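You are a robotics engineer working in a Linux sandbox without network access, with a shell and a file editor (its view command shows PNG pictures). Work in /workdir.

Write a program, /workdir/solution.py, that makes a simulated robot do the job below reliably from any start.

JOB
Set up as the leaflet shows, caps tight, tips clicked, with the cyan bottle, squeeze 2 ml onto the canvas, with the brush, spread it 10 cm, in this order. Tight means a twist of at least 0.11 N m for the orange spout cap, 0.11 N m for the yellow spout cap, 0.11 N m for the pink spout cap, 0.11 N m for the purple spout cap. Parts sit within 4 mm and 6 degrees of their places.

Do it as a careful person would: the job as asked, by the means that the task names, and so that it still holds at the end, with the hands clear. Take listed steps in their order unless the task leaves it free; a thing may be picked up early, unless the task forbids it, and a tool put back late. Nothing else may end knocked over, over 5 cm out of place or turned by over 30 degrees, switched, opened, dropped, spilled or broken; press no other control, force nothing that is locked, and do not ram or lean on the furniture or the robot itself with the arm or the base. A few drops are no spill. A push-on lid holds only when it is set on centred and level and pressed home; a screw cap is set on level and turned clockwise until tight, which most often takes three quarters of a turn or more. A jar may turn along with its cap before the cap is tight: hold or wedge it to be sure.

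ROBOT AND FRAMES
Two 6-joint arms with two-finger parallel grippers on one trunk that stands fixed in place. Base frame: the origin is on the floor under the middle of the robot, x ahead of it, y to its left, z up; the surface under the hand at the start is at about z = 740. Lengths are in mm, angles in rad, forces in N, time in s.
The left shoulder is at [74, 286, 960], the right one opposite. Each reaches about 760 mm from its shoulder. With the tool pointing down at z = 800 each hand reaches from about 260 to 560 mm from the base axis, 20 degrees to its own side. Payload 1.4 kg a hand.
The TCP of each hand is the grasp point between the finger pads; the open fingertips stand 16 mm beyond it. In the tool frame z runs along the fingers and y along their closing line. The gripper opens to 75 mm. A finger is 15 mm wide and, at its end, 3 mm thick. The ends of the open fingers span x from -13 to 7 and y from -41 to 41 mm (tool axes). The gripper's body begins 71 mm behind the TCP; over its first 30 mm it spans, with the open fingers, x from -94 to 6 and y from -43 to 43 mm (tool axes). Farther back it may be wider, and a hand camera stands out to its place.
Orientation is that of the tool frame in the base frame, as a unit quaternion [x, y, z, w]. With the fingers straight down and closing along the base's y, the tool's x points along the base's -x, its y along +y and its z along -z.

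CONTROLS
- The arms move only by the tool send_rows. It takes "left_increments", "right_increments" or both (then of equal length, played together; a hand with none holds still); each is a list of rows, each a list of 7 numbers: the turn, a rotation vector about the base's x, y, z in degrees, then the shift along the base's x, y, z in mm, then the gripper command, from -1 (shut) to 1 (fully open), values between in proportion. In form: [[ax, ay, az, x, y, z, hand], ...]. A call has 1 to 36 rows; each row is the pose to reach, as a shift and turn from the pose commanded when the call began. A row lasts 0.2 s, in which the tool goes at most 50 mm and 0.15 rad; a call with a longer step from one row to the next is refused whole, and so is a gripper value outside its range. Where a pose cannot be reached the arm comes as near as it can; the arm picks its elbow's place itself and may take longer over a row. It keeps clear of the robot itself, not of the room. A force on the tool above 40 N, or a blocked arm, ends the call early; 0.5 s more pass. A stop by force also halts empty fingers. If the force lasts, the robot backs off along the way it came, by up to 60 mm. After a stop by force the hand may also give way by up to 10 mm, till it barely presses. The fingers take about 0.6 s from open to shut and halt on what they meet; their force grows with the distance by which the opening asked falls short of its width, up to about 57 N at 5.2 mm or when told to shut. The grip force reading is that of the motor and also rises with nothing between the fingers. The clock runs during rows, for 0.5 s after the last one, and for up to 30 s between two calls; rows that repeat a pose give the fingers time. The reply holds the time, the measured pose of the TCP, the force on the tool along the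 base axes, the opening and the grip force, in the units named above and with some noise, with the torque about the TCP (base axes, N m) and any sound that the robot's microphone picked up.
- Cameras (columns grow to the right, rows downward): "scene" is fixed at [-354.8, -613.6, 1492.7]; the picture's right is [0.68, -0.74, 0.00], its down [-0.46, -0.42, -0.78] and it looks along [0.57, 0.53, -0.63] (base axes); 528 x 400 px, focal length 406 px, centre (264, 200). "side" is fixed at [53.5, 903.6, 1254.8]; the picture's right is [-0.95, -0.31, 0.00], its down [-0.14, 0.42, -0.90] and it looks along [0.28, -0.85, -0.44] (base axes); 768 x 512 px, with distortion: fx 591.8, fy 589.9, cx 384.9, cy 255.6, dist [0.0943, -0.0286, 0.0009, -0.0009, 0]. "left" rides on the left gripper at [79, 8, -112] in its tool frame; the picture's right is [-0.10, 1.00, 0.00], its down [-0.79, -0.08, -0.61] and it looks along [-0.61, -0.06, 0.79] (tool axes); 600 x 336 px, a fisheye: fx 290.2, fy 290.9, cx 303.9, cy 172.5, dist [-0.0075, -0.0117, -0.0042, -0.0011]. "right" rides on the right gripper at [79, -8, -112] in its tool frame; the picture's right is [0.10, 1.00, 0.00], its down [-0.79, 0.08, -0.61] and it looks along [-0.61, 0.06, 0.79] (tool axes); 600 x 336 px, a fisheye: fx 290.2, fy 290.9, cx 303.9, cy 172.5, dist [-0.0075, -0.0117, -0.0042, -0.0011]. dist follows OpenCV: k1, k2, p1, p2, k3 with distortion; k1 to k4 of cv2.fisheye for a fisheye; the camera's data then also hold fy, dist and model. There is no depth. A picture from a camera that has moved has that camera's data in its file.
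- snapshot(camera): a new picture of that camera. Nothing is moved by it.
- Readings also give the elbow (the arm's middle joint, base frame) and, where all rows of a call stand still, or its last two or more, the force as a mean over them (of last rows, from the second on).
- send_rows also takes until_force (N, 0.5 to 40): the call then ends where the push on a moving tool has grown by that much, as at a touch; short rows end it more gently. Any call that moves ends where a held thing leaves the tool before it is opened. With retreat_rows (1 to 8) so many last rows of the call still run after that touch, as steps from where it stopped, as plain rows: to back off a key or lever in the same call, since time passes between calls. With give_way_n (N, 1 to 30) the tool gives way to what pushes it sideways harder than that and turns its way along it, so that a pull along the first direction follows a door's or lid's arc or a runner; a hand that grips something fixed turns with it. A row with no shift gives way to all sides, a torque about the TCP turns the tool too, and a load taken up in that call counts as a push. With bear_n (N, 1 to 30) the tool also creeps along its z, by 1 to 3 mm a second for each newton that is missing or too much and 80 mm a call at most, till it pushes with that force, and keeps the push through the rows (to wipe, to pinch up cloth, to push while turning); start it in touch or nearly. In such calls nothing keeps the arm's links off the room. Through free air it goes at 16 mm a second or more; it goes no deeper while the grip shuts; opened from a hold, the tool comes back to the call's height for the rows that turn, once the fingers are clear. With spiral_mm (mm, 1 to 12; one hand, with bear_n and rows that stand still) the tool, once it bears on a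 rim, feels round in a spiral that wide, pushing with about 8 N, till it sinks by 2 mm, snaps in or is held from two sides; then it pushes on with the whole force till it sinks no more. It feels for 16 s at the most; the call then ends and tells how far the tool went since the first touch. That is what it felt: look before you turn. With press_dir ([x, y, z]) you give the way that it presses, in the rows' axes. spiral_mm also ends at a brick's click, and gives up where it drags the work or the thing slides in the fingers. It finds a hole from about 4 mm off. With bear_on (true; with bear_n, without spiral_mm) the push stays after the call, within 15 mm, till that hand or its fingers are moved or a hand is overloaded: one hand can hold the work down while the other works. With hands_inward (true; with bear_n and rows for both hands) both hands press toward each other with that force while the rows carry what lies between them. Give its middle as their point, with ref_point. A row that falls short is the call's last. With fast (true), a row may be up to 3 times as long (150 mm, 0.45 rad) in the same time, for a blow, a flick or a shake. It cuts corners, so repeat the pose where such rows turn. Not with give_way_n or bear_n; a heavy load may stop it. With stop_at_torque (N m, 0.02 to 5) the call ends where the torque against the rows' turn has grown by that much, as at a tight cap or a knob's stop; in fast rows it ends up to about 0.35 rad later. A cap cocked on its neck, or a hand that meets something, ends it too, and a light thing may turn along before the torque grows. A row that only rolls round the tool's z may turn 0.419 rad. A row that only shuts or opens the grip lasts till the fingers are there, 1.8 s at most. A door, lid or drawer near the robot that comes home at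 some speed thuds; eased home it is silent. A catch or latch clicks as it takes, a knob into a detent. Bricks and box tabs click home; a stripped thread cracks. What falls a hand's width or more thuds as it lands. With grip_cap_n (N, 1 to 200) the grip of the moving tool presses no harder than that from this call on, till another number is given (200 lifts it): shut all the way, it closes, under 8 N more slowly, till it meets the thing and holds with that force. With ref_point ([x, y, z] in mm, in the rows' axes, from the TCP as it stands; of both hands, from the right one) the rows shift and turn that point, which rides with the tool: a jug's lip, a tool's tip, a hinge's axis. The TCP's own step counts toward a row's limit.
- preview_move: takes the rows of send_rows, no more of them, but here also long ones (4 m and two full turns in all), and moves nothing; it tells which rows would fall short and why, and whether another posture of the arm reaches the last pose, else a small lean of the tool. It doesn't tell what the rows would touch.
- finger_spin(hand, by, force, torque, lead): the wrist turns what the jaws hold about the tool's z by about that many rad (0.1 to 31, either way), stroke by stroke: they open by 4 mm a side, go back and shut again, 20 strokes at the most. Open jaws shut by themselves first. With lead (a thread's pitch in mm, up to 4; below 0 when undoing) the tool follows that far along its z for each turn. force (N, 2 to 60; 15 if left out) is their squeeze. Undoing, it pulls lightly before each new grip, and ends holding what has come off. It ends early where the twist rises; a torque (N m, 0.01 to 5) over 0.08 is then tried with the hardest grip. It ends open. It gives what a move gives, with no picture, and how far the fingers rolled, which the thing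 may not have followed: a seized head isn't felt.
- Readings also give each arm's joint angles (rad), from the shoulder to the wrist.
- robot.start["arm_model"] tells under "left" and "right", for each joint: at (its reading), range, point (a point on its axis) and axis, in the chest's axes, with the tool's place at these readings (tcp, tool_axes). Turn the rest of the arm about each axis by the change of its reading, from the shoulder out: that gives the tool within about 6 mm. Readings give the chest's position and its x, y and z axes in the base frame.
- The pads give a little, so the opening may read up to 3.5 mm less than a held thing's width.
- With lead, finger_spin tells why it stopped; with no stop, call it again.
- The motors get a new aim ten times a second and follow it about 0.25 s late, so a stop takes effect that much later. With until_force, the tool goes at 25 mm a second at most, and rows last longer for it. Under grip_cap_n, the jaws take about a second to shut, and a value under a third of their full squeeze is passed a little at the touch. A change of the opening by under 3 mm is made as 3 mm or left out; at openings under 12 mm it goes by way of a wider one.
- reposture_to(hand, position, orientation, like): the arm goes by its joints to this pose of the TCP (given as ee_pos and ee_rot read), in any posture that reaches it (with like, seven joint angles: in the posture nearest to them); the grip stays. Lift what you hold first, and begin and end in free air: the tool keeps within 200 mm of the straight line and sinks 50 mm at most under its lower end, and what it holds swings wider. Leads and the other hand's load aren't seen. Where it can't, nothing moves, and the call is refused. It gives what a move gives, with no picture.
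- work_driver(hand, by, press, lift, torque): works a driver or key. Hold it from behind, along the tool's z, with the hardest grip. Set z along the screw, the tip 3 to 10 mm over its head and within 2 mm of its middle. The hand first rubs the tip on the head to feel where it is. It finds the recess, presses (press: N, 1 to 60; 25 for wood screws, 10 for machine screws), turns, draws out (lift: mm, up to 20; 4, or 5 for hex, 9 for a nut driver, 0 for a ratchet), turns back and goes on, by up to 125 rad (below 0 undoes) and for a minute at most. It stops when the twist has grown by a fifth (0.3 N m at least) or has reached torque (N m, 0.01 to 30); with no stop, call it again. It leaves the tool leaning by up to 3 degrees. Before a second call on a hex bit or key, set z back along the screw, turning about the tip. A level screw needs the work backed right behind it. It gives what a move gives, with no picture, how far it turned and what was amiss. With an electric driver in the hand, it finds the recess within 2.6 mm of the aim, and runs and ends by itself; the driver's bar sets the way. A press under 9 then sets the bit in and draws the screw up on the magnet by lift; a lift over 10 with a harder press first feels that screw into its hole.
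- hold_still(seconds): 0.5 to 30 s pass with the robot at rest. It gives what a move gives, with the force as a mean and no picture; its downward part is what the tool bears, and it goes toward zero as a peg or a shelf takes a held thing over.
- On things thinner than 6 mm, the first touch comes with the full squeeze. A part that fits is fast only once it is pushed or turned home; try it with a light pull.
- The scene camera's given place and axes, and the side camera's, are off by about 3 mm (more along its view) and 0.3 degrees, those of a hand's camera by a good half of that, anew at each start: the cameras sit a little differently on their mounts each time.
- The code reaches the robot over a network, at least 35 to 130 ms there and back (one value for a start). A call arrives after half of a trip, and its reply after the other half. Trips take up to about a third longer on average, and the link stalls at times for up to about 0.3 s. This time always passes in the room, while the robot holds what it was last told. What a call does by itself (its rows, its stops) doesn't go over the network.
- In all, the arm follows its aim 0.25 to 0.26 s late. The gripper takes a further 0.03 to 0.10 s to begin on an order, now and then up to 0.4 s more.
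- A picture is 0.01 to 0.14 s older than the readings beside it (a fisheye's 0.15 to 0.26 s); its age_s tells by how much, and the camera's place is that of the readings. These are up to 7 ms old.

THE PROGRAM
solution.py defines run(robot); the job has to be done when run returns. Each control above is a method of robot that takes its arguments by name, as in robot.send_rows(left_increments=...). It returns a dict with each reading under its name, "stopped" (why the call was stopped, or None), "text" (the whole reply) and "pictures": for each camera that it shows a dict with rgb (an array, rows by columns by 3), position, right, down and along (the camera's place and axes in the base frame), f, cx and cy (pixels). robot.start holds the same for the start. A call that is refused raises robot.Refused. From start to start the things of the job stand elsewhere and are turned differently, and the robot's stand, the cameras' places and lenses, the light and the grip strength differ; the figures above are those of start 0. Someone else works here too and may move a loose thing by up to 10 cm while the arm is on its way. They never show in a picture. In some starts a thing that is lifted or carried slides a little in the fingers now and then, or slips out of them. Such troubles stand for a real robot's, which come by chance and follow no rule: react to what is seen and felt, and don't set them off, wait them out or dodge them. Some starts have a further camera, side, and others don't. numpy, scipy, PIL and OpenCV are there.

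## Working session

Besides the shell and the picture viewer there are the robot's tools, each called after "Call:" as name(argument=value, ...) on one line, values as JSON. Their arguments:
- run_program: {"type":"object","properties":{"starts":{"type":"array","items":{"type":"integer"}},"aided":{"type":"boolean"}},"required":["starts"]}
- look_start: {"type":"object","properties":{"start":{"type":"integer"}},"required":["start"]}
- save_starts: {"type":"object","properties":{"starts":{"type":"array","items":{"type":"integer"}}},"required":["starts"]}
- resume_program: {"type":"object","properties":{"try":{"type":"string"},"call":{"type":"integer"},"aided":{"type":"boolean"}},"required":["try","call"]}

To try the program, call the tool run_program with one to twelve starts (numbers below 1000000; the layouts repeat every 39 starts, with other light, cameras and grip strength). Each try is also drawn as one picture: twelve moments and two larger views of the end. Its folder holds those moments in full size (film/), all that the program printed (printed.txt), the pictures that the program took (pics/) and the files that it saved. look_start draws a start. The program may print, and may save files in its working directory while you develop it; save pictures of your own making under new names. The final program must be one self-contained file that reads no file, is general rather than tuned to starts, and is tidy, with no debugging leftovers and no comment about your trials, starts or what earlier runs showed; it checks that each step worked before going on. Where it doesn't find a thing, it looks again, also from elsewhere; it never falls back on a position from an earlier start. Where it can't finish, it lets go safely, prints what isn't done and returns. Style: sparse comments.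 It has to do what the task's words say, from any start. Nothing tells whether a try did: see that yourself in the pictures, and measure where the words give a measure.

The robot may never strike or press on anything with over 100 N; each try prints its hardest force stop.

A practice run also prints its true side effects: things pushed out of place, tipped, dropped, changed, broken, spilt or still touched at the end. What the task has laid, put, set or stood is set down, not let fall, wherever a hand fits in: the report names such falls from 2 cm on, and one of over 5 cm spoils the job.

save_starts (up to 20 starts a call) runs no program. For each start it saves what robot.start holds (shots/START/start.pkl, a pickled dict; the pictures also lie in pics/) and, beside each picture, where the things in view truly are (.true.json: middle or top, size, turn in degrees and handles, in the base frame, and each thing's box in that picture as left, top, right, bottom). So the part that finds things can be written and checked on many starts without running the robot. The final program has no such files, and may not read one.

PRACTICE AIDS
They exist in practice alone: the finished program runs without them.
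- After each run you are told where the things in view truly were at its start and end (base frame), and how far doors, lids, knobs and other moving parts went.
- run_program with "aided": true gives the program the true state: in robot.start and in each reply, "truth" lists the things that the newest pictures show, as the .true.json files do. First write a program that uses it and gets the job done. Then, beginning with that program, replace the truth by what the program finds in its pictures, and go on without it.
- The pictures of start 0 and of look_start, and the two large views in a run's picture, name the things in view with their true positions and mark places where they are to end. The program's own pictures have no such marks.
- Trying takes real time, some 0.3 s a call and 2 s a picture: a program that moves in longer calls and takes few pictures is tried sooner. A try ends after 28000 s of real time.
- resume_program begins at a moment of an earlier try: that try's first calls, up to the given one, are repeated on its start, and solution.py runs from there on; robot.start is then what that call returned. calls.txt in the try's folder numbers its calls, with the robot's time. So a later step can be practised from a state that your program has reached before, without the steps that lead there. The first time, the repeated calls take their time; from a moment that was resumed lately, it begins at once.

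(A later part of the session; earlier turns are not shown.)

```bash
cd /workdir/w; cat src/h_paint.py
```

```text
# ---------------------------------------------------------------- painting

NOZZLE, DRAWN_BACK, BRISTLES = shift(0, 0, -158), shift(0, 0, -50), shift(-120, 0, -4)
DOSE, STROKE, OVERRUN = 2.0, 100.0, 18.0
CELL, JOG, THROW, SAG = 0.5, 4.0, 13.0, 7.0


def shows(view, points, hiders):
    """Whether points lie in a picture and clear of the hands and of other things."""
    clear = view.clear * (1 - view.silhouette([hull for thing in hiders for hull in thing.hulls()], 3))
    return view.sample(clear, view.project(points), False) > 0


def paint_patch(view, surface, halves, place, hiders):
    """The cells of a level surface that the patch of cyan paint nearest to a place on it covers."""
    xs, ys = (np.arange(-half, half, CELL) for half in halves)
    cells = grid(xs, ys, [1.0]).reshape(len(xs), len(ys), 3)
    pixels, shown = view.project(apply(surface, cells)), shows(view, apply(surface, cells), hiders)
    labels, count = ndimage.label(ndimage.binary_opening((view.sample(view.layer("teal"), pixels) > 0.5) & shown, iterations=3))
    if count == 0:
        return np.zeros((0, 3))
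    nearness = np.exp(-(norm(cells[..., :2] - place[:2]) / 25) ** 2)
    patch = labels == 1 + ndimage.sum(nearness, labels, np.arange(count) + 1).argmax()
    around = ndimage.binary_dilation(patch, iterations=8) & shown
    red = view.sample(view.layer("colour")[..., 0].copy(), pixels)
    edge = (np.median(red[patch]) + np.median(red[ndimage.binary_dilation(around, iterations=4) & ~around])) / 2
    patch = ndimage.binary_fill_holes(around & (red < edge) | ndimage.binary_erosion(patch, iterations=3))
    DEV.patch(view, pixels, patch)  # dev
    return cells[patch]


def volume_of(cells):
    """The ml in a round blob, by the widest circle in it; the paint stands nearly 4 mm thick."""
    if len(cells) < 20:
        return 0.0
    index = np.round((cells[:, :2] - cells[:, :2].min(0)) / CELL).astype(int) + 1
    mask = np.zeros(index.max(0) + 2, bool)
    mask[tuple(index.T)] = True
    radius = ndimage.distance_transform_edt(mask).max() * CELL
    DEV.note("blob diameter", 2 * radius, 2 * np.sqrt(len(cells) / np.pi) * CELL)  # dev
    return 3.9e-3 * np.pi * radius ** 2


class Painter(Job):
    """Doses the paint and spreads it."""
    spot, way = None, None
    squeeze, volume, depth, reach = 12.0, 0.0, 3.0, 0.0

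    def aims(self, arm, place, hold):
        """Poses of the cyan bottle with its nozzle over a place, and what each costs with a hold."""
        azimuth, dip, spin = grid(np.arange(0, 360, 15), (20, 30, 40), np.arange(0, 360, 15)).T * DEG
        poses = shift(*place) @ turn("z", azimuth) @ shift(-THROW, 0, 32) @ turn("y", np.pi / 2 + dip) @ turn("z", spin) @ NOZZLE
        way = np.array([poses, poses @ DRAWN_BACK, shift(0, 0, -SAG) @ poses]) @ hold
        return poses, self.rate_way(arm, way, 45, (self.cyan,), True) + 12 * (dip - 35 * DEG) ** 2 + 8 * way[0, :, 2, 1] ** 2

    def plan_squeeze(self, place):
        """The best way to take the cyan bottle and point it at a place: (cost, arm, hold)."""
        holds, best, nearer = holds_of(self.cyan), (np.inf, None, None), self.nearest(self.cyan.pose[:3, 3])
        for arm in nearer, self.other(nearer):
            costs = self.rate(arm, self.cyan, Site(None, self.cyan.pose), holds) + 3 * (arm is not nearer)
            if costs.min() < best[0]:
                costs += [[self.aims(arm, place, hold)[1].min()] for hold in holds]
                tilt, spin = np.unravel_index(costs.argmin(), costs.shape)
                if costs.min() < best[0]:
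                    best = costs.min(), arm, spins_of(self.cyan)[spin] @ holds[tilt]
        return best

    def plan_stroke(self, start, end):
        """The best way to drag the bristles from start to end: (cost, arm, hold, the brush's slant)."""
        azimuth, pitch = grid(np.arange(0, 360, 12), (22, 30)).T * DEG
        slants = turn("z", azimuth) @ turn("y", pitch) @ BRISTLES
        trailing = np.c_[np.cos(azimuth), np.sin(azimuth)] @ (start - end)[:2] / norm(start - end)
        way = shift(*np.array([start, (start + end) / 2, end, start + (0, 0, 30), end + (0, 0, 30)]).T)[:, None] @ slants
        holds, best = holds_of(self.brush), (np.inf,)
        for arm in self.arms:
            for hold, cost in zip(holds, self.rate(arm, self.brush, Site(None, self.brush.pose), holds)[:, 0]):
                if cost < best[0]:
                    there = self.rate_way(arm, way @ hold, 18, (self.brush,)) + 2 * (np.pi - lean(slants @ hold)) ** 2
                    there += np.where(trailing > -0.1, 8 * (1 - trailing) ** 2, np.inf)
                    if cost + there.min() < best[0]:
                        best = cost + there.min(), arm, hold, slants[there.argmin()]
        return best

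    def plan_painting(self):
        """Where on the canvas the paint is to go, and which way it is to be spread."""
        options = []
        for side in 1, -1:
            ends = np.array([(-15, side * 55, 17.6), (-15, side * (55 - STROKE - OVERRUN), 17.6)])
            start, end = apply(self.canvas.pose, ends)
            a, b = self.plan_squeeze(start), self.plan_stroke(start, end)
            DEV.note("painting", side, a[0], b[0], *([b[1].side, 180 - lean(b[2]) / DEG, heading(b[3]) / DEG, lean(b[3]) / DEG, 180 - lean(b[3] @ b[2]) / DEG] if len(b) > 1 else []))  # dev
            options.append((a[0] + b[0], ends[0], np.array([0.0, -side, 0.0])))
        return min(options, key=lambda option: option[0])[1:]

    def paint_cells(self, view, hiders):
        return paint_patch(view, self.canvas.pose @ shift(0, 0, 17.6), (60, 123), self.spot, hiders)

    def aside(self, arm, tool, place):
        """A pose near a given one in which the hand does not hide a place from the other hand's camera."""
        other, offsets = self.other(arm), grid(np.arange(-150, 151, 30), np.arange(-150, 151, 30), (0, 30))
        ray = (other.pose @ self.calibration.mount(other.side))[:3, 3] - place
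        way = np.array([shift(*offsets.T * share) @ tool for share in (1, 0.5)])
        centres, radii = arm.balls(arm.motors(way[0]), arm.gap)
        gaps = (norm(np.cross(centres - place, ray / norm(ray))) - radii).min(-1)
        cost = self.rate_way(arm, way, arm.gap, (), True) + norm(offsets) / 30 + np.interp(gaps, (0, 24), (30, 0))
        cost += crowding(self.apart((centres, radii), other, other.q) - 35)
        DEV.note("aside", offsets[cost.argmin()], cost.min(), gaps[cost.argmin()], gaps[norm(offsets) == 0])  # dev
        return way[0, cost.argmin()] if np.isfinite(cost.min()) else tool

    def pulse(self, arm, tool, seconds):
        """Squeezes for about some seconds, one at the least, and tells how long it did.

        The hand keeps moving, since rows that only change the grip last longer.
        """
        arm.glide(shift(0, 0, JOG) @ tool)
        began, rows = arm.time, max(round((seconds - 0.6) / 0.2), 2)
        arm.play(arm.motors(shift(0, 0, np.linspace(JOG, 0, rows + 1)[1:]) @ tool), grip_cap_n=self.squeeze)
        lasted = arm.time - began
        DEV.note("pulse lasted", lasted, "asked", seconds)  # dev
        arm.play(arm.motors(shift(0, 0, [JOG / 2, JOG, JOG, JOG]) @ tool), grip_cap_n=LIGHT)
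        return lasted

    def dose(self, arm, pose, place):
        """Squeezes the held bottle at a pose, pulse by pulse, and measures the blob after each."""
        aim, back = pose @ inverse(self.cyan.local), pose @ DRAWN_BACK @ inverse(self.cyan.local)
        aside, dry = self.aside(arm, back, place), 0
        # Till it is measured, the flow in ml a second is guessed from the strength of the grip.
        flow = 0.063 * (max(hand.strength for hand in self.arms) - 35.5)
        while self.volume < DOSE + 0.1:
            missing = DOSE + 0.5 - self.volume
            seconds = self.pulse(arm, aim, missing / flow if missing < 1.95 * flow else 1.0)
            arm.glide(back)
            arm.glide(aside, 24.0)
            view, hiders = self.look(self.other(arm)), [self.cyan, arm.fingers()]
            volume = volume_of(self.paint_cells(view, hiders))
            DEV.note("DOSE", self.squeeze, "volume", volume, shows(view, place + grid((-8, 8), (-8, 8), [0]), hiders))  # dev
            if volume < DOSE + 0.1 and not shows(view, place + grid((-8, 8), (-8, 8), [0]), hiders).all():
                raise Failed("the paint cannot be watched")
            flow, self.volume = (volume - self.volume) / seconds, volume
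            dry = (dry + 1) * (flow < 0.1)
            self.squeeze = min(self.squeeze + (dry > 0), 16.0)
            if dry > 2:
                raise Failed("too little paint comes out")

    def squeeze_paint(self):
        cyan = self.cyan
        if self.spot is not None:
            self.volume = volume_of(self.view_paint())
        if self.volume >= DOSE:
            return
        self.locate(cyan)
        if cyan.home is not None:
            self.tidy(cyan)
        if self.spot is None:
            self.locate(self.brush, np.inf)
            self.spot, self.way = self.plan_painting()
        place = apply(self.canvas.pose, self.spot)[0]
        cost, arm, hold = self.plan_squeeze(place)
        if np.isinf(cost):
            raise Failed("the cyan bottle cannot be brought over the canvas")
        self.pick(arm, cyan, hold)
        self.measure(arm, None, False)
        DEV.dose_test(self, arm)  # dev
        poses, costs = self.aims(arm, place, inverse(cyan.local))
        pose = poses[costs.argmin()]
        DEV.note("aim", costs.min(), lean(pose) / DEG - 90, "az", np.arctan2(pose[1, 2], pose[0, 2]) / DEG, "closing", (pose @ inverse(cyan.local))[2, 1])  # dev
        if np.isinf(costs.min()):
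            raise Failed("the cyan bottle lies badly in the hand")
        arm.grip(0, LIGHT)
        self.travel(arm, arm.motors(pose @ inverse(cyan.local)))
        self.watch(arm, place, (self.canvas,), False, 22.0)
        self.measure(arm, None, False)
        self.dose(arm, pose, place)
        self.put_away(arm)

    def view_paint(self):
        return self.paint_cells(self.check_canvas(), [arm.fingers() for arm in self.arms])

    def find_paint(self):
        cells = self.view_paint()
        DEV.note("BLOB from above", volume_of(cells) * 4.05 / 3.9, cells.mean(0) if len(cells) else "", self.spot)  # dev
        if len(cells) == 0:
            raise Failed("no paint is seen on the canvas")
        self.spot = np.r_[cells.mean(0)[:2], 17.6]

    def spread_paint(self):
        brush = self.brush
        self.locate(brush, 2.0)
        start, end = apply(self.canvas.pose, [self.spot - 15 * self.way, self.spot + (STROKE + OVERRUN) * self.way])
        cost, *plan = self.plan_stroke(start, end)
        if np.isinf(cost):
            raise Failed("the brush cannot be brought over the canvas")
        arm, hold, slant = plan
        self.pick(arm, brush, hold)

        def tool(share, height):
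            return shift(0, 0, height) @ shift(*(start + np.multiply.outer(share, end - start)).T) @ slant @ inverse(brush.local)

        self.travel(arm, arm.motors(tool(0, 30)))
        self.measure(arm, None, self.watch(arm, apply(self.canvas.pose, (0, 0, 18))[0], (self.canvas,), False))
        self.park(self.other(arm))
        for _ in range(2):
            self.travel(arm, arm.motors(tool(0, 30)))
            arm.settle(tool(0, 10))
            shares = np.r_[np.zeros(4), np.linspace(0, 1, 25)]
            arm.wiggle(arm.motors(tool(shares, np.interp(np.arange(29), (0, 3), (7, -self.depth)))), np.full(29, 1.0))
            DEV.note("stroked at depth", self.depth, difference(arm.pose, tool(1, -self.depth)) * D6)  # dev
            arm.glide(tool(1, 30))
            self.depth = min(self.depth + 2, 12)
        self.put_away(arm)
        self.park(arm)
        self.reach = ((self.view_paint() - self.spot) @ self.way).max(initial=0.0)
        DEV.note("SMEAR", self.reach)  # dev
        if self.reach < STROKE + 3:
            raise Failed("the paint is not spread far enough")
        if self.canvas_miss() > 3.6:
            self.place_canvas()

    def steps(self):
        """The job's steps in their order, each as (name, method, arguments...)."""
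        parts = ("bottle", self.place_bottle), ("cap", self.screw), ("tip", self.fit_tip)
        return [*((f"riser {k + 1}", self.place_riser, k) for k in range(len(FRAMES))), ("canvas", self.place_canvas),
                *((f"{colour} {part}", step, k) for part, step in parts for k, colour in enumerate(COLOURS)),
                ("drip cup", self.place_cup), ("checking the canvas", self.place_canvas, 3.2),
                ("squeezing the paint", self.squeeze_paint), ("cyan bottle back", self.tidy, self.cyan),
                ("finding the paint", self.find_paint), ("spreading the paint", self.spread_paint),
                ("brush back", self.tidy, self.brush)]


def run(robot):
    job = Painter(robot)
    steps = job.steps()
    try:
        job.survey()
        while steps:
            job.insist(*steps[0][1:])
            steps.pop(0)
        print(f"Done: about {job.volume:.1f} ml of paint, spread by {job.reach / 10:.1f} cm.")
    except Exception as trouble:
        print(f"Stopped: {trouble}. Not done: {', '.join(step[0] for step in steps)}.")
    job.withdraw()
```

```bash
cd /workdir/w; cat src/f_hands.py
```

```text
# ---------------------------------------------------------------- picking up and setting down

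TILTS = np.array([-16, -8, 0, 8, 16, 24, 31, 37, 42, 46, 50, 55, 60, 63, 65, 67, 72]) * DEG
RISE = 32.0
CANT = 5 * DEG


def holds_of(thing):
    """Tool poses in a thing's frame, one for each tilt that suits it."""
    tilts = {"squeeze bottle": TILTS[9:], "brush": TILTS[:12]}.get(thing.kind, TILTS)
    if not thing.upright:
        tilts = np.outer((-1, 1), (42, 46, 50, 55, 60, 66, 72, 79, 86)).ravel() * DEG
    height = thing.grip.height + 5.5 * (np.abs(np.sin(tilts)) + np.cos(tilts))
    holds = hand_pose(np.outer(height, (0, 0, 1)), 0.0, tilts) @ shift(0, 0, -11)
    return shift(-8) @ np.vstack([holds, turn("z", np.pi) @ holds]) if thing.kind == "brush" else holds


def spins_of(thing):
    return turn("z", np.arange(thing.fold) * 2 * np.pi / thing.fold)


def clear_of(thing, tool, share=1.0):
    """Where the open hand comes from and goes back to: above the thing, or behind it if it is taken from the side."""
    if thing.kind in ("squeeze bottle", "canvas"):
        return tool @ shift(0, 0, -48 * share)
    return shift(0, 0, RISE * share) @ tool


def canted(angle):
    """Tips a riser onto its front left foot, or with a negative angle onto the right one."""
    angle = np.asarray(angle, float)[..., None]
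    corner = np.where(angle < 0, (22.3, -22.3, 0), (22.3, 22.3, 0))
    return swung(np.eye(4), corner, np.cross((0, 0, 1), corner) * np.abs(angle) / norm(corner)[..., None])


class Site:
    """Where a thing is to go: a pose on a carrier, entered from above by some depth. If keyed, its heading counts."""

    def __init__(self, carrier, local, depth=0.0, keyed=False):
        self.carrier, self.local, self.depth, self.keyed = carrier, local, depth, keyed

    @property
    def pose(self):
        return self.local if self.carrier is None else self.carrier.pose @ self.local


class Hands(World):
    """Takes things from place to place."""

    # Planning

    def rate_way(self, arm, tools, gap, without, load=False):
        """The cost of going through tool poses; their first axis runs along the way."""
        q = arm.motors(tools)
        room = joint_room(q).min(0)
        good, cost = room > 0.0, np.full(room.shape, np.inf)
        if good.any():
            clearance = self.clearance(arm, q[:, good].reshape(-1, 6), gap, without, load, False)
            cost[good] = (crowding(clearance.reshape(len(q), -1).min(0) - 1) + (0.12 / (room[good] + 0.02)) ** 2
                          + 0.25 * (q[0, good, 4:] ** 2).sum(-1))
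            for posture in arm.shunned:
                cost[good] += 5 * np.exp(-(joint_way(q[:, good], posture).min(0) / 120) ** 2)
        return cost

    def rate(self, arm, thing, site, holds):
        """The cost of working on a thing at a site, for each hold and each spin of the thing."""
        poses = site.pose @ spins_of(thing)
        tools = poses @ holds[:, None]
        way = [tools, clear_of(thing, tools, 0.7), shift(0, 0, RISE + site.depth) @ tools]
        if thing is self.cyan:
            way.append(clear_of(thing, tools))
        if thing.kind == "riser" and site.depth:
            way.append(shift(0, 0, 12) @ poses @ canted(CANT) @ holds[:, None])
        return self.rate_way(arm, np.array(way), thing.grip.width + 14, (thing,)) + (np.pi - lean(tools)) ** 2

    def spots(self, thing, count):
        """Free places on the table that both arms can reach."""
        places = apply(self.tray.pose, grid(np.arange(-150, 130, 30), np.arange(-390, 391, 30), [TABLE]))
        others = self.solids(thing) + self.room
        free = np.min([other.distance(places + (0, 0, height)) for other in others for height in (8, 50)], 0)
        reach = np.max([norm(places[:, :2] - foot[:2, 3]) for foot in FEET.values()], 0)
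        cost = crowding((free - 28) / 3) + (reach / 480) ** 6
        chosen = []
        while len(chosen) < count and np.isfinite(cost.min()):
            chosen.append(places[cost.argmin()])
            cost[norm(places - chosen[-1]) < 55] = np.inf
        return chosen

    def leg(self, thing, start, end):
        """The best way for one arm to take a thing from site to site: (cost, arm, hold)."""
        holds, best = holds_of(thing), (np.inf, None, None)
        for arm in self.arms:
            there = self.rate(arm, thing, end, holds)
            if there.min() < best[0]:
                cost = self.rate(arm, thing, start, holds) + np.minimum(there, there.min(1)[:, None] + 15 * end.keyed)
                tilt, spin = np.unravel_index(cost.argmin(), cost.shape)
                if cost.min() < best[0]:
                    best = cost.min(), arm, spins_of(thing)[spin] @ holds[tilt]
        return best

    def plan(self, thing, site, toll=6.0):
        """The next move of a thing toward its site, straight or, for a toll, by way of a stop: (cost, arm, hold, site)."""
        start = Site(None, thing.pose)
        best = *self.leg(thing, start, site), site
        for place in self.spots(thing, 5) if best[0] > toll + 4 else ():
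            for angle in (0, 30, 60) if thing.fold == 4 else (0, 120, 240) if site.keyed else (0,):
                stop = Site(None, shift(*place) @ turn("z", angle * DEG), keyed=site.keyed)
                cost, arm, hold = self.leg(thing, start, stop)
                if cost + toll < best[0]:
                    cost += toll + self.leg(thing, stop, site)[0]
                    best = (cost, arm, hold, stop) if cost < best[0] else best
        DEV.note("plan", thing.name, best[0], best[1] and best[1].side, "direct" if best[3] is site else best[3].pose[:2, 3], best[1] and 180 - lean(best[2]) / DEG)  # dev
        return best

    # Measuring

    def in_hand(self, arm, slide, swing):
        """The doubt of a held thing, which can slide and swing between the pads."""
        axes = np.kron(np.eye(2), arm.pose[:3, :3]) @ lever(arm.held.local[:3, 3] - (0, 0, 11))
        return axes @ spread((slide, 0.7, slide), (0.3, swing, 0.3)) @ axes.T

    def stack(self, thing):
        """The doubts of a thing in the rack and of those under it, the lowest first."""
        if thing is None or thing is self.tray:
            return {}
        own = spread((1.2, 1.2, 0.3), (0.1, 0.1, 0.01)) if thing.carrier is self.tray else spread(0.2, (0.2, 0.2, 0.01))
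        return {**self.stack(thing.carrier), thing: own}

    def views_of(self, arm, watched):
        return self.look_both(arm) if watched else [self.look(arm)]

    def slid(self, arm, views):
        """The held thing's pose if the views plainly show that it has slid down between the pads, else None."""
        thing, others, across = arm.held, self.standing(), arm.pose[:3, 1]
        down, drops = across * across[2] - (0, 0, 1), np.arange(-2, 16.0)
        poses = shift(*np.outer(down / norm(down), drops)) @ thing.pose
        own = copy.copy(views[-1])
        own.pose = arm.pose @ self.calibration.mount(arm.side)
        total, count = np.sum([[contrast(view, outline(view, thing, pose, others), pose, 2.5) for pose in poses]
                               for view in views[:-1] + [own]], 0).T
        scores = total / (count + 3)
        DEV.note("  slid?", thing.name, drops[scores.argmax()], scores.max(), scores.max() - scores[drops <= 2].max(), "SLID" * int(scores.max() > max(0.4, scores[drops <= 2].max() + 0.08)))  # dev
        return poses[scores.argmax()] if scores.max() > max(0.4, scores[drops <= 2].max() + 0.08) else None

    def measure(self, arm, carrier, watched, slide=1.2, swing=0.5):
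        """Measures how the held thing lies in the hand, which is about as it was taken unless it has slid."""
        thing, views = arm.held, self.views_of(arm, watched)
        thing.local = arm.grasp
        pose = self.slid(arm, views)
        if pose is not None:
            thing.put(pose, arm)
            slide, swing = max(slide, 2.5), max(swing, 1.5)
        self.gauge({**self.stack(carrier), thing: self.in_hand(arm, slide, swing)}, views)
        if slide > 2:
            arm.grasp = thing.local
        DEV.note("measured", thing.name, likeness(thing, thing.pose, views, self.standing()), thing.pose[:3, 3], "lean", lean(thing.pose) / DEG, DEV.true(thing))  # dev

    # Acting

    def pick(self, arm, thing, hold):
        width, _, squeeze, weight = thing.grip
        if thing.kind == "riser":
            spin = turn("z", np.arctan2(-hold[0, 1], hold[1, 1]))
            thing.local, hold = thing.local @ spin, inverse(spin) @ hold
        planned = thing.pose
        self.travel(arm, arm.motors(clear_of(thing, planned @ hold)), width + 14)
        view = self.look(arm)
        there = self.refit(thing, view, max(1.5, np.sqrt(thing.doubt[:2, :2].trace())))
        if there is False:
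            there = self.refit(thing, view, 8.0, wide=True)
        DEV.draw(self, view, "pick", [thing])  # dev
        thing.lost = there is False
        step = difference(thing.pose, planned)
        self.review(view)
        if there is False or norm(step[:3]) > 10 or abs(step[5]) > 12 * DEG:
            raise Failed(f"the {thing.name} has been moved")
        tool = thing.pose @ hold
        thing.home = thing.pose if thing.home is None else thing.home
        arm.settle(clear_of(thing, tool, 0.19))
        arm.wiggle(arm.motors(clear_of(thing, tool, np.array([0.12, 0.05, 0, 0, 0, 0]))), np.linspace(1.6, 0.5, 6))
        for _ in range(3):
            DEV.note("at grasp", difference(tool, arm.pose)[:3], DEV.true(thing), thing.pose[:3, 3])  # dev
            if not 2 < norm(difference(tool, arm.pose)[:3] * (1, 1, 0.6)) < 9:
                break
            arm.settle(tool)
        if norm(difference(tool, arm.pose)[:3]) < 8:
            arm.grip(0, LIGHT if thing is self.cyan and not thing.upright else squeeze)
        if abs(arm.gap - width + 1) > 4:
            arm.shunned.append(arm.goal)
            arm.grip(width + 14)
            arm.glide(clear_of(thing, arm.target))
            thing.lost = True
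            raise Failed(f"the fingers missed the {thing.name}")
        offset = (inverse(tool) @ arm.pose)[:3, 3]
        arm.take(thing, hold, shift(offset[0], 0, offset[2]))
        arm.glide(shift(0, 0, RISE) @ arm.target, force=(0, 0, weight))

    def bring(self, arm, site):
        """Carries the held thing above its site; gives the tool's pose as a function of the thing's place there."""
        thing = arm.held
        as_held, as_planned = self.rate(arm, thing, site, np.array([inverse(thing.local), arm.hold]))
        cost = np.minimum(as_held, as_planned + 30) + 15 * site.keyed * (np.arange(thing.fold) > 0)
        if np.isinf(cost.min()):
            raise Failed(f"the {thing.name} cannot be brought to its place")
        spin = spins_of(thing)[cost.argmin()]

        def tool(height, x=0.0, y=0.0, cant=0.0):
            return site.pose @ spin @ shift(x, y, height) @ canted(cant) @ inverse(thing.local)

        self.travel(arm, arm.motors(tool(site.depth + 24)))
        return tool

    def line_up(self, arm, site, watched, pose, tolerance):
        """Settles at a pose, which is a function of what has been measured, till the cameras agree."""
        for _ in range(4):
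            arm.settle(pose())
            self.measure(arm, site.carrier, watched)
            DEV.note("lined up", difference(arm.pose, pose())[:3])  # dev
            if norm(difference(arm.pose, pose())[:2]) < tolerance:
                break

    def enter(self, arm, site, tool, watched, attempt):
        """Lowers a round thing lightly into the site, circling after a first attempt; tells whether it went in."""
        self.line_up(arm, site, watched, lambda: tool(site.depth + 6), 1.8)
        radius = (0, 1.8, 3.0, 4.0)[attempt % 4]
        row = np.arange(22 if radius else 12)
        height = np.interp(row, (1, 9), (site.depth + 5, max(site.depth - 12, -3)))
        circle = np.interp(row, (5, 10, 16, 20), (0, 0.6, 1, 0)) * radius * np.exp(0.9j * row)
        arm.wiggle(arm.motors(tool(height, circle.real, circle.imag)), np.interp(row, (0, len(row) - 4, len(row)), (1.2, 1.3, 0.4)))
        DEV.note("entered", attempt, difference(arm.pose, tool(0))[:3])  # dev
        return difference(arm.pose, tool(0))[2] < max(site.depth - 7, site.depth / 2)

    def seat(self, arm, site, tool, watched, attempt):
        """Dips one foot of a riser into the frame, slides it into the corner, eases off each wall and rights it."""
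        side = -1 if attempt % 2 and joint_room(arm.motors(tool(12, cant=-CANT))) > 0.02 else 1
        self.line_up(arm, site, watched, lambda: tool(site.depth + 5, -2.5, -2.5 * side, side * CANT), 2.5)
        keys = np.array([(0, 9, -2.5, -2.5, 1), (5, 1, -2.5, -2.5, 1), (10, 0, 3, 4.5, 1), (14, -0.5, -2.5, 4.5, 1),
                         (17, -0.5, 2.5, 4.5, 1), (21, -1, 2.5, -2, 0.8), (24, -1, 0.5, 1, 0.3), (28, -2, 0, 0, 0)])
        row = np.arange(29)
        height, x, y, cant = (np.interp(row, keys[:, 0], column) for column in keys.T[1:])
        arm.wiggle(arm.motors(tool(height, x, y * side, cant * side * CANT)), np.interp(row, (0, 25, 29), (1.2, 1.3, 0.4)))
        DEV.note("entered", attempt, difference(arm.pose, tool(0))[:3])  # dev
        return difference(arm.pose, tool(0))[2] < site.depth / 2

    def click(self, arm, site, tool, watched, attempt):
        """Sets a push fit on and presses it home; tells whether it snapped."""
        x, y = [(0, 0), (0, 0), (-1.3, 0), (1.3, 0), (0, 1.3), (0, -1.3)][attempt % 6]
        self.line_up(arm, site, watched, lambda: tool(site.depth + 5, x, y), 1.3)
        arm.wiggle(arm.motors(tool(np.linspace(site.depth + 4, site.depth - 0.5, 8), x, y)), np.linspace(1.4, 0.5, 8))
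        DEV.note("slipped on", attempt, difference(arm.pose, tool(0, x, y)) * D6)  # dev
        if norm(difference(arm.pose, tool(0, x, y))[:2]) > 2.2:
            return False
        for press in 14, 20:
            shares = np.array([0.04, 0.12, 0.25, 0.4, 0.55, 0.7, 0.85, 1, 1, 0.8, 0.6, 0.4, 0.2, 0])
            heights = np.interp(np.arange(len(shares)), (1, 7), (site.depth - 0.5, 0)) - press * shares / 8
            arm.play(arm.motors(tool(heights, x, y)), force=np.outer(press * shares, (0, 0, -1)), rest=1)
            miss = difference(arm.pose, tool(0, x, y))
            DEV.note("pressed", press, miss * D6)  # dev
            if "snap" in arm.heard:
                return True
            if miss[2] < 3 or norm(miss[:2]) > 3.5:
                break
        self.measure(arm, site.carrier, watched)
        miss = difference(arm.held.pose, site.pose)
        return miss[2] < 2 and norm(miss[:2]) < 2.5

    def set_down(self, arm, site):
        thing = arm.held
        tool = self.bring(arm, site)
        scene = arm, site.pose[:3, 3] + (0, 0, site.depth + 18), (site.carrier,)
        watched = site.depth > 0 and self.watch(*scene)
        self.measure(arm, site.carrier, watched)
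        if site.depth:
            insert = {"riser": self.seat, "tip": self.click}.get(thing.kind, self.enter)
            for attempt in range(8):
                if insert(arm, site, tool, watched, attempt):
                    break
                arm.glide(tool(site.depth + 8))
                if arm.adrift:
                    watched = self.watch(*scene, berth=80 + 10 * attempt)
                if attempt % 2:
                    self.measure(arm, site.carrier, watched, 3.0, 3.0)
            else:
                arm.shunned.append(arm.goal)
                raise Failed(f"the {thing.name} does not go into its place")
        else:
            arm.settle(tool(6))
        arm.glide(tool(-3), 5.0, force=(0, 0, -1), rest=1)
        DEV.note("down", difference(arm.pose, tool(0)) * D6)  # dev
        self.calibration.loosen_tray(0.5, 0.1)
        place = site.pose[:3, 3] if site.depth else (*thing.pose[:2, 3], site.pose[2, 3])
        arm.forget(shift(*place) @ turn("z", heading(thing.pose)), site.carrier)
        arm.grip(thing.grip.width + 12)
        arm.glide(clear_of(thing, arm.target), force=np.zeros(3))
        if site.depth:
            self.confirm(thing, site, self.views_of(arm, watched))

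    def confirm(self, thing, site, views):
        """Checks that a thing sits in its site; if not, notes where it is and fails."""
        self.gauge({**self.stack(site.carrier), thing: spread((1.5, 1.5, 2.5), (1.5, 1.5, 3 if thing.fold < 5 else 0.01))}, views)
        score, count = likeness(thing, thing.pose, views, self.standing())
        miss = difference(thing.pose, site.pose)
        DEV.note("PLACED", thing.name, score, count, miss[:3], lean(thing.pose) / DEG, DEV.true(thing))  # dev
        seated = norm(miss[:2]) < 3.5 and miss[2] < 3.2
        height = site.pose[2, 3] + (0 if seated else miss[2])
        thing.put(shift(*thing.pose[:2, 3], height) @ turn("z", heading(thing.pose)), site.carrier)
        if count >= 10 and score < 0.7 * thing.convincing:
            thing.put(shift(*thing.pose[:2, 3], thing.level))
            thing.lost = True
        if thing.lost or not seated:
            raise Failed(f"the {thing.name} does not sit in its place")

    def set_aside(self, thing):
        """Takes a thing to a free spot; tells whether a hand could."""
        stops = [Site(None, shift(*place) @ turn("z", heading(thing.pose)), keyed=True) for place in self.spots(thing, 4)]
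        legs = [(*self.leg(thing, Site(None, thing.pose), stop), stop) for stop in stops]
        _, arm, hold, stop = min(legs, key=lambda leg: leg[0], default=[None] * 4)
        DEV.note("set aside", thing.name, _, arm and arm.side, arm and 180 - lean(hold) / DEG)  # dev
        if arm is not None:
            self.pick(arm, thing, hold)
            self.set_down(arm, stop)
        return arm is not None

    def make_room(self, thing, site, toll, worth):
        """Sets a neighbour aside if moving a thing then costs less than some worth; tells whether it did."""
        loose = [other for other in self.things
                 if other is not thing and other.carrier is None and other.fold > 1 and not other.lost]
        for other in sorted(loose, key=lambda other: norm(other.pose[:2, 3] - thing.pose[:2, 3]))[:4]:
            place, other.local = other.local, None
            helps = self.plan(thing, site, toll)[0] < worth
            other.local = place
            if helps and self.set_aside(other):
                return True
        return False

    def fetch(self, thing):
        """Brings a thing nearer that cannot go to its site from where it is; a far cap is taken by its spout."""
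        thing.grip = GRIPS["spout" if thing.kind == "cap" else thing.kind]
        if not self.set_aside(thing):
            raise Failed(f"the {thing.name} cannot be reached")

    def move(self, thing, site):
        thing.site = site
        for toll in 6, 16, 30, 100:
            thing.grip = GRIPS[thing.kind]
            self.locate(thing, 1.0 if thing.kind == "tip" else 2.0)
            cost, arm, hold, end = self.plan(thing, site, toll)
            if cost > toll + 12 and self.make_room(thing, site, toll, cost - 6):
                cost, arm, hold, end = self.plan(thing, site, toll)
            if arm is None:
                self.fetch(thing)
                continue
            self.pick(arm, thing, hold)
            self.set_down(arm, end)
            if end is site:
                return
        raise Failed(f"the {thing.name} cannot be brought to its place")

    # Recovering

    def put_away(self, arm):
        """Sets the held thing down where it came from, or else on a free spot."""
        thing = arm.held
        spots = [Site(None, shift(*place)) for place in self.spots(thing, 3) if thing.fold > 1]
        for site in [Site(None, thing.home, keyed=True)] + spots:
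            try:
                return self.set_down(arm, site)
            except Failed:
                if arm.held is None:
                    return
        raise Failed(f"the {thing.name} cannot be put down")

    def tidy(self, thing):
        """Makes sure that a tool stands in its place, and takes it there if it has fallen."""
        for _ in range(3):
            self.locate(thing, 0.0)
            step = difference(thing.pose, thing.home)
            if thing.upright and norm(step[:3]) < 30 and (thing.fold > 1 or norm(step[3:]) < 20 * DEG):
                return
            self.move(thing, Site(None, thing.home, keyed=True))
        raise Failed(f"the {thing.name} is not in its place")

    def back_off(self, arm):
        """Takes the hand up, or else back, if it is close to anything."""
        if self.clearance(arm, arm.q[None], arm.gap)[0] < 12:
            if arm.held is None:
                arm.grip(arm.gap + 12)
            poses = nudged(arm.pose, np.c_[np.outer((0, 0.5, 1), -30 * arm.pose[:3, 2]) + (0, 0, 40), np.zeros((3, 3))])
            reachable = poses[joint_room(arm.motors(poses)) > 0]
            if len(reachable):
                arm.glide(reachable[0], force=np.zeros(3))

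    def recover(self):
        """Leaves both hands empty and clear of the things, as far as that can be done."""
        for arm in self.arms:
            with contextlib.suppress(Failed, ValueError):
                self.back_off(arm)
                arm.find_aim(arm.opening)
                if arm.held is not None:
                    self.put_away(arm)

    def insist(self, step, *arguments):
        """Repeats a step that went wrong, after getting the hands free, and shuns the postures in which it did."""
        for arm in self.arms:
            arm.shunned.clear()
        for remaining in reversed(range(5)):
            try:
                return step(*arguments)
            except (Failed, ValueError):
                DEV.note("TROUBLE", repr(__import__("sys").exc_info()[1]))  # dev
                self.recover()
                if not remaining or any(arm.held for arm in self.arms):
                    raise

    def withdraw(self):
        """Lowers what a hand still holds till it touches, lets it go, and parks both hands."""
        for arm in self.arms:
            with contextlib.suppress(Failed, ValueError):
                if arm.held is not None:
                    height = apply(arm.held.pose, arm.held.points)[:, 2].min() - TABLE
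                    arm.glide(shift(0, 0, -height - 5) @ arm.target, 5.0, until_force=8)
                    arm.forget(arm.held.pose)
                    self.back_off(arm)
                self.travel(arm, PARKED[arm.side])
```

```bash
cd /workdir/runs/044_start168; grep -n "painting" -A 60 log.txt | cut -c1-220 | head -110
```

```text
1374:[566 t1446 c107] painting 1 4.64 1.49 right 37.00 60.00 22.00 15.00
1375:[566 t1446 c107] painting -1 2.81 1.88 left 16.00 -96.00 22.00 6.00
1376-[567 t1454 c108]   sent r lag [-3.  1.  3.  1.  1. -2.] miss [-1.3 -2.  -1.7] gap 59.20 gf 0.10 F [0.2, 0.7, 0.7] T [0.03, 0.07, 0.02]  
1377-[568 t1454 c108] view 189 right - tray [472.4   51.11   0.11]
1378-[568 t1454 c108] refit cyan bottle 0.74 67.00 [-0.4   0.41  0.12  0.   -0.    0.  ] [1.09 0.78]
1379-[569 t1458 c108]   sent r lag [-1. -0. -2. -4.  2. -1.] miss [ 1.2 -0.6  1. ] gap 59.20 gf 0.10 F [-0.5, 0.2, -0.6] T [0.0, 0.0, 0.0]  
1380-[569 t1458 c108] settle [ 1.25 -0.59  1.    0.02 -4.93  0.64]
1381-[570 t1460 c108]   sent r lag [ 0. -1. -0. -1. -1.  0.] miss [-0.5 -0.3 -0.4] gap 59.20 gf 0.00 F [-1.8, -0.4, -0.6] T [0.01, -0.03, 0.02]  
1382-[570 t1460 c108] at grasp [-0.45 -0.31 -0.4 ]  [ 528.44 -252.26  740.45]
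1383-[571 t1462 c108]   sent r lag [-1. -1.  1. -0.  1. -3.] miss [-0.9 -0.7 -0.9] gap 43.20 gf 15.70 F [-0.11, -0.03, -0.04] T [0.02, 0.03, 0.02] {'grip_cap_n': 16.0} 
1384-[572 t1464 c108]   sent r lag [  1. -22. -10. -19.   1.  -4.] miss [3.7 0.6 8.8] gap 42.60 gf 12.60 F [0.4, 0.3, -2.1] T [-0.01, -0.04, -0.03]  
1385-[573 t1464 c108] view 190 right - tray [472.4   51.11   0.11]
1386-[573 t1464 c108]   slid? cyan bottle 3.00 0.89 0.00 
1387-[573 t1464 c108]    gauge cyan bottle [-1.6  -0.    0.52 -0.02 -0.05  0.05]
1388-[573 t1464 c108]    gauge right [0. 0. 0. 0. 0. 0.]
1389-[573 t1464 c108] measured cyan bottle (np.float64(0.9148936170212766), np.float64(47.0)) [ 521.93 -252.75  763.52] lean 1.20 
1390-[573 t1464 c108] aim 2.13 30.00 az 135.00 closing -0.08
1391-[574 t1466 c108]   sent r lag [  1. -20.  -7. -24.   2.  -2.] miss [3.2 0.8 7.7] gap 42.60 gf 5.30 F [0.51, 0.09, -2.82] T [-0.02, 0.01, -0.02] {'grip_cap_n': 2.0} 
1392-[575 t1470 c108]   sent r lag [  6.  -6.  -7.  -8. -26. -10.] miss [-14.8 132.6  44.6] gap 42.60 gf 6.50 F [-7.2, -4.1, -0.7] T [0.12, -0.06, -0.01]  
1393-[576 t1474 c108]   sent r lag [  2.   8. -20.  10. -33.   8.] miss [-0.1  0.8 -0.2] gap 42.60 gf 6.10 F [-0.2, -0.2, -0.8] T [-0.01, 0.02, 0.0]  
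1394-[576 t1474 c108]    viewpoints left False 400 128 [10.82 11.09 11.1 ] [ 0.21 -0.98  0.  ] 336.05
1395-[577 t1479 c108]   sent l lag [-0. -7.  6. -2.  2.  2.] miss [-1.5 -0.3  0.5] gap 9.30 gf 0.10 F [1.2, 0.4, -0.9] T [-0.04, -0.03, 0.01]  
1396-[578 t1479 c109] view 191 right - tray [472.4   51.11   0.11]
1397-[578 t1479 c109]   slid? cyan bottle -2.00 0.77 0.00 
1398-[578 t1479 c109]    gauge cyan bottle [-0.64 -0.71  0.72  0.02  0.06 -0.02]
1399-[578 t1479 c109]    gauge right [ 0.  0.  0. -0.  0.  0.]
1400-[578 t1479 c109] measured cyan bottle (np.float64(0.836633046468099), np.float64(60.0)) [ 567.78 -113.69  942.79] lean 119.02 
1401-[578 t1479 c109] aside [0. 0. 0.] 1.48 49.04 [49.04]
1402-[579 t1480 c109]   sent r lag [  3.   4. -26.  15. -35.   8.] miss [0.3 1.4 3.3] gap 42.60 gf 5.90 F [-0.7, -1.3, -2.6] T [0.02, 0.01, 0.0]  
1403-[580 t1481 c109]   sent r lag [  2.   3. -15.   1. -31.   6.] miss [0.  1.  0.6] gap 42.60 gf 10.70 F [-0.3, -0.5, -0.8] T [-0.01, 0.03, -0.01] {'grip_cap_n': 12.0} 
1404-[580 t1481 c109] pulse lasted 1.00 asked 1.00
1405-[581 t1483 c109]   sent r lag [  2. -14.   2.  -9. -27.  -6.] miss [-0.5  0.6  4.2] gap 42.60 gf 5.20 F [0.07, -0.26, -1.69] T [0.02, 0.04, 0.02] {'grip_cap_n': 2.0} 
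1406-[582 t1485 c109]   sent r lag [ -3. -23.  -0. -13. -16.  -4.] miss [ 0.7 -1.   7.4] gap 42.60 gf 5.50 F [-2.3, -1.8, -1.1] T [-0.05, 0.03, 0.0]  
1407-[583 t1486 c109]   sent r lag [ -5. -13. -15.   1. -24.   3.] miss [ 1.7 -2.5  7.2] gap 42.60 gf 5.30 F [-4.7, -6.9, -0.8] T [-0.05, -0.1, 0.0]  
1408-[584 t1486 c109] view 192 left - tray [472.4   51.11   0.11]
1409-[584 t1486 c109] DOSE 12.00 volume 0.00 [ True  True  True  True]
1410-[585 t1488 c109]   sent r lag [  3.  -2.  -5.   3. -31.   7.] miss [-1.5  0.2  0.7] gap 42.60 gf 5.70 F [-1.7, -3.7, -0.3] T [0.03, 0.03, 0.02]  
1411-[586 t1489 c109]   sent r lag [  2.   1. -10.   6. -29.   5.] miss [-0.8 -0.1 -0.1] gap 42.60 gf 10.50 F [1.4, 2.8, -1.7] T [0.01, 0.07, 0.01] {'grip_cap_n': 13.0} 
1412-[586 t1489 c109] pulse lasted 1.00 asked 1.00
1413-[587 t1490 c109]   sent r lag [  2.  -6. -15.  17. -31.   8.] miss [-0.9  0.1  4.5] gap 42.60 gf 5.60 F [0.32, 0.68, -1.95] T [0.02, -0.01, 0.02] {'grip_cap_n': 2.0} 
1414-[588 t1492 c109]   sent r lag [ -1. -20.  -4.  -3. -21.   5.] miss [-0.2 -1.1  7.4] gap 42.60 gf 5.10 F [2.0, 3.1, -2.8] T [-0.07, -0.01, -0.02]  
1415-[589 t1493 c109]   sent r lag [ -2. -11. -21.  14. -22.  14.] miss [ 0.5 -1.   7.2] gap 42.60 gf 5.90 F [-0.4, 1.1, -1.9] T [0.0, -0.03, -0.06]  
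1416-[590 t1493 c109] view 193 left - tray [472.4   51.11   0.11]
1417-[590 t1493 c109] blob diameter 12.37 32.44
1418-[590 t1493 c109] DOSE 13.00 volume 0.47 [ True  True  True  True]
1419-[591 t1496 c109]   sent r lag [  2. -11.   7. -15. -30. -10.] miss [-0.6  0.2  1.9] gap 42.60 gf 4.80 F [-0.5, -2.5, -0.6] T [0.04, 0.03, 0.03]  
1420-[592 t1496 c109]   sent r lag [  2.  -7.   8. -19. -29. -12.] miss [-0.5  0.3 -0.2] gap 42.60 gf 10.70 F [-0.6, -1.0, -0.1] T [0.01, 0.02, 0.03] {'grip_cap_n': np.float64(13.0)} 
1421-[592 t1496 c109] pulse lasted 1.00 asked 1.00
1422-[593 t1498 c109]   sent r lag [  2. -11.   2. -13. -30.  -9.] miss [-0.2  0.7  3.1] gap 42.60 gf 5.10 F [-0.63, -1.91, -1.85] T [0.01, -0.01, -0.01] {'grip_cap_n': 2.0} 
1423-[594 t1500 c109]   sent r lag [ -2. -12. -14.   2. -24.   4.] miss [ 0.8 -0.9  6.5] gap 42.60 gf 6.10 F [4.7, 8.7, -2.9] T [-0.07, 0.01, -0.05]  
1424-[595 t1501 c109]   sent r lag [ -2.  -9. -23.  10. -22.   9.] miss [ 1.3 -0.7  6.7] gap 42.60 gf 5.80 F [2.0, 2.0, -2.0] T [-0.03, 0.03, -0.03]  
1425-[596 t1501 c109] view 194 left - tray [472.4   51.11   0.11]
1426-[596 t1501 c110] blob diameter 13.93 33.47
1427-[596 t1501 c110] DOSE 13.00 volume 0.59 [ True  True  True  True]
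1428-[597 t1503 c110]   sent r lag [  2.  -9.   4.  -9. -31.  -7.] miss [-0.9  0.1  1.9] gap 42.60 gf 5.80 F [-2.0, -5.1, -1.4] T [0.02, 0.03, 0.05]  
1429-[598 t1504 c110]   sent r lag [  1.  -9.  10. -19. -29. -11.] miss [-0.6 -0.4  0. ] gap 42.60 gf 10.50 F [0.9, -0.2, -0.3] T [0.0, 0.03, 0.02] {'grip_cap_n': np.float64(13.0)} 
1430-[598 t1504 c110] pulse lasted 1.00 asked 1.00
1431-[599 t1506 c110]   sent r lag [  2. -14.  -4.  -6. -29.  -8.] miss [0.1 1.  5.7] gap 42.60 gf 5.90 F [0.44, 0.6, -1.77] T [-0.03, 0.01, -0.04] {'grip_cap_n': 2.0} 
1432-[600 t1508 c110]   sent r lag [ -5. -19.  -3. -13. -23.  -5.] miss [ 1.4 -2.1  7.5] gap 42.60 gf 6.10 F [1.1, 2.2, -2.4] T [-0.04, -0.01, 0.01]  
1433-[601 t1509 c110]   sent r lag [ -4.  -9. -20.   7. -22.   7.] miss [ 1.5 -1.6  6.1] gap 42.60 gf 5.50 F [4.8, 8.0, -2.7] T [-0.07, -0.01, -0.04]  
1434-[602 t1509 c110] view 195 left - tray [472.4   51.11   0.11]
1435-[602 t1509 c110] blob diameter 14.32 35.19
```

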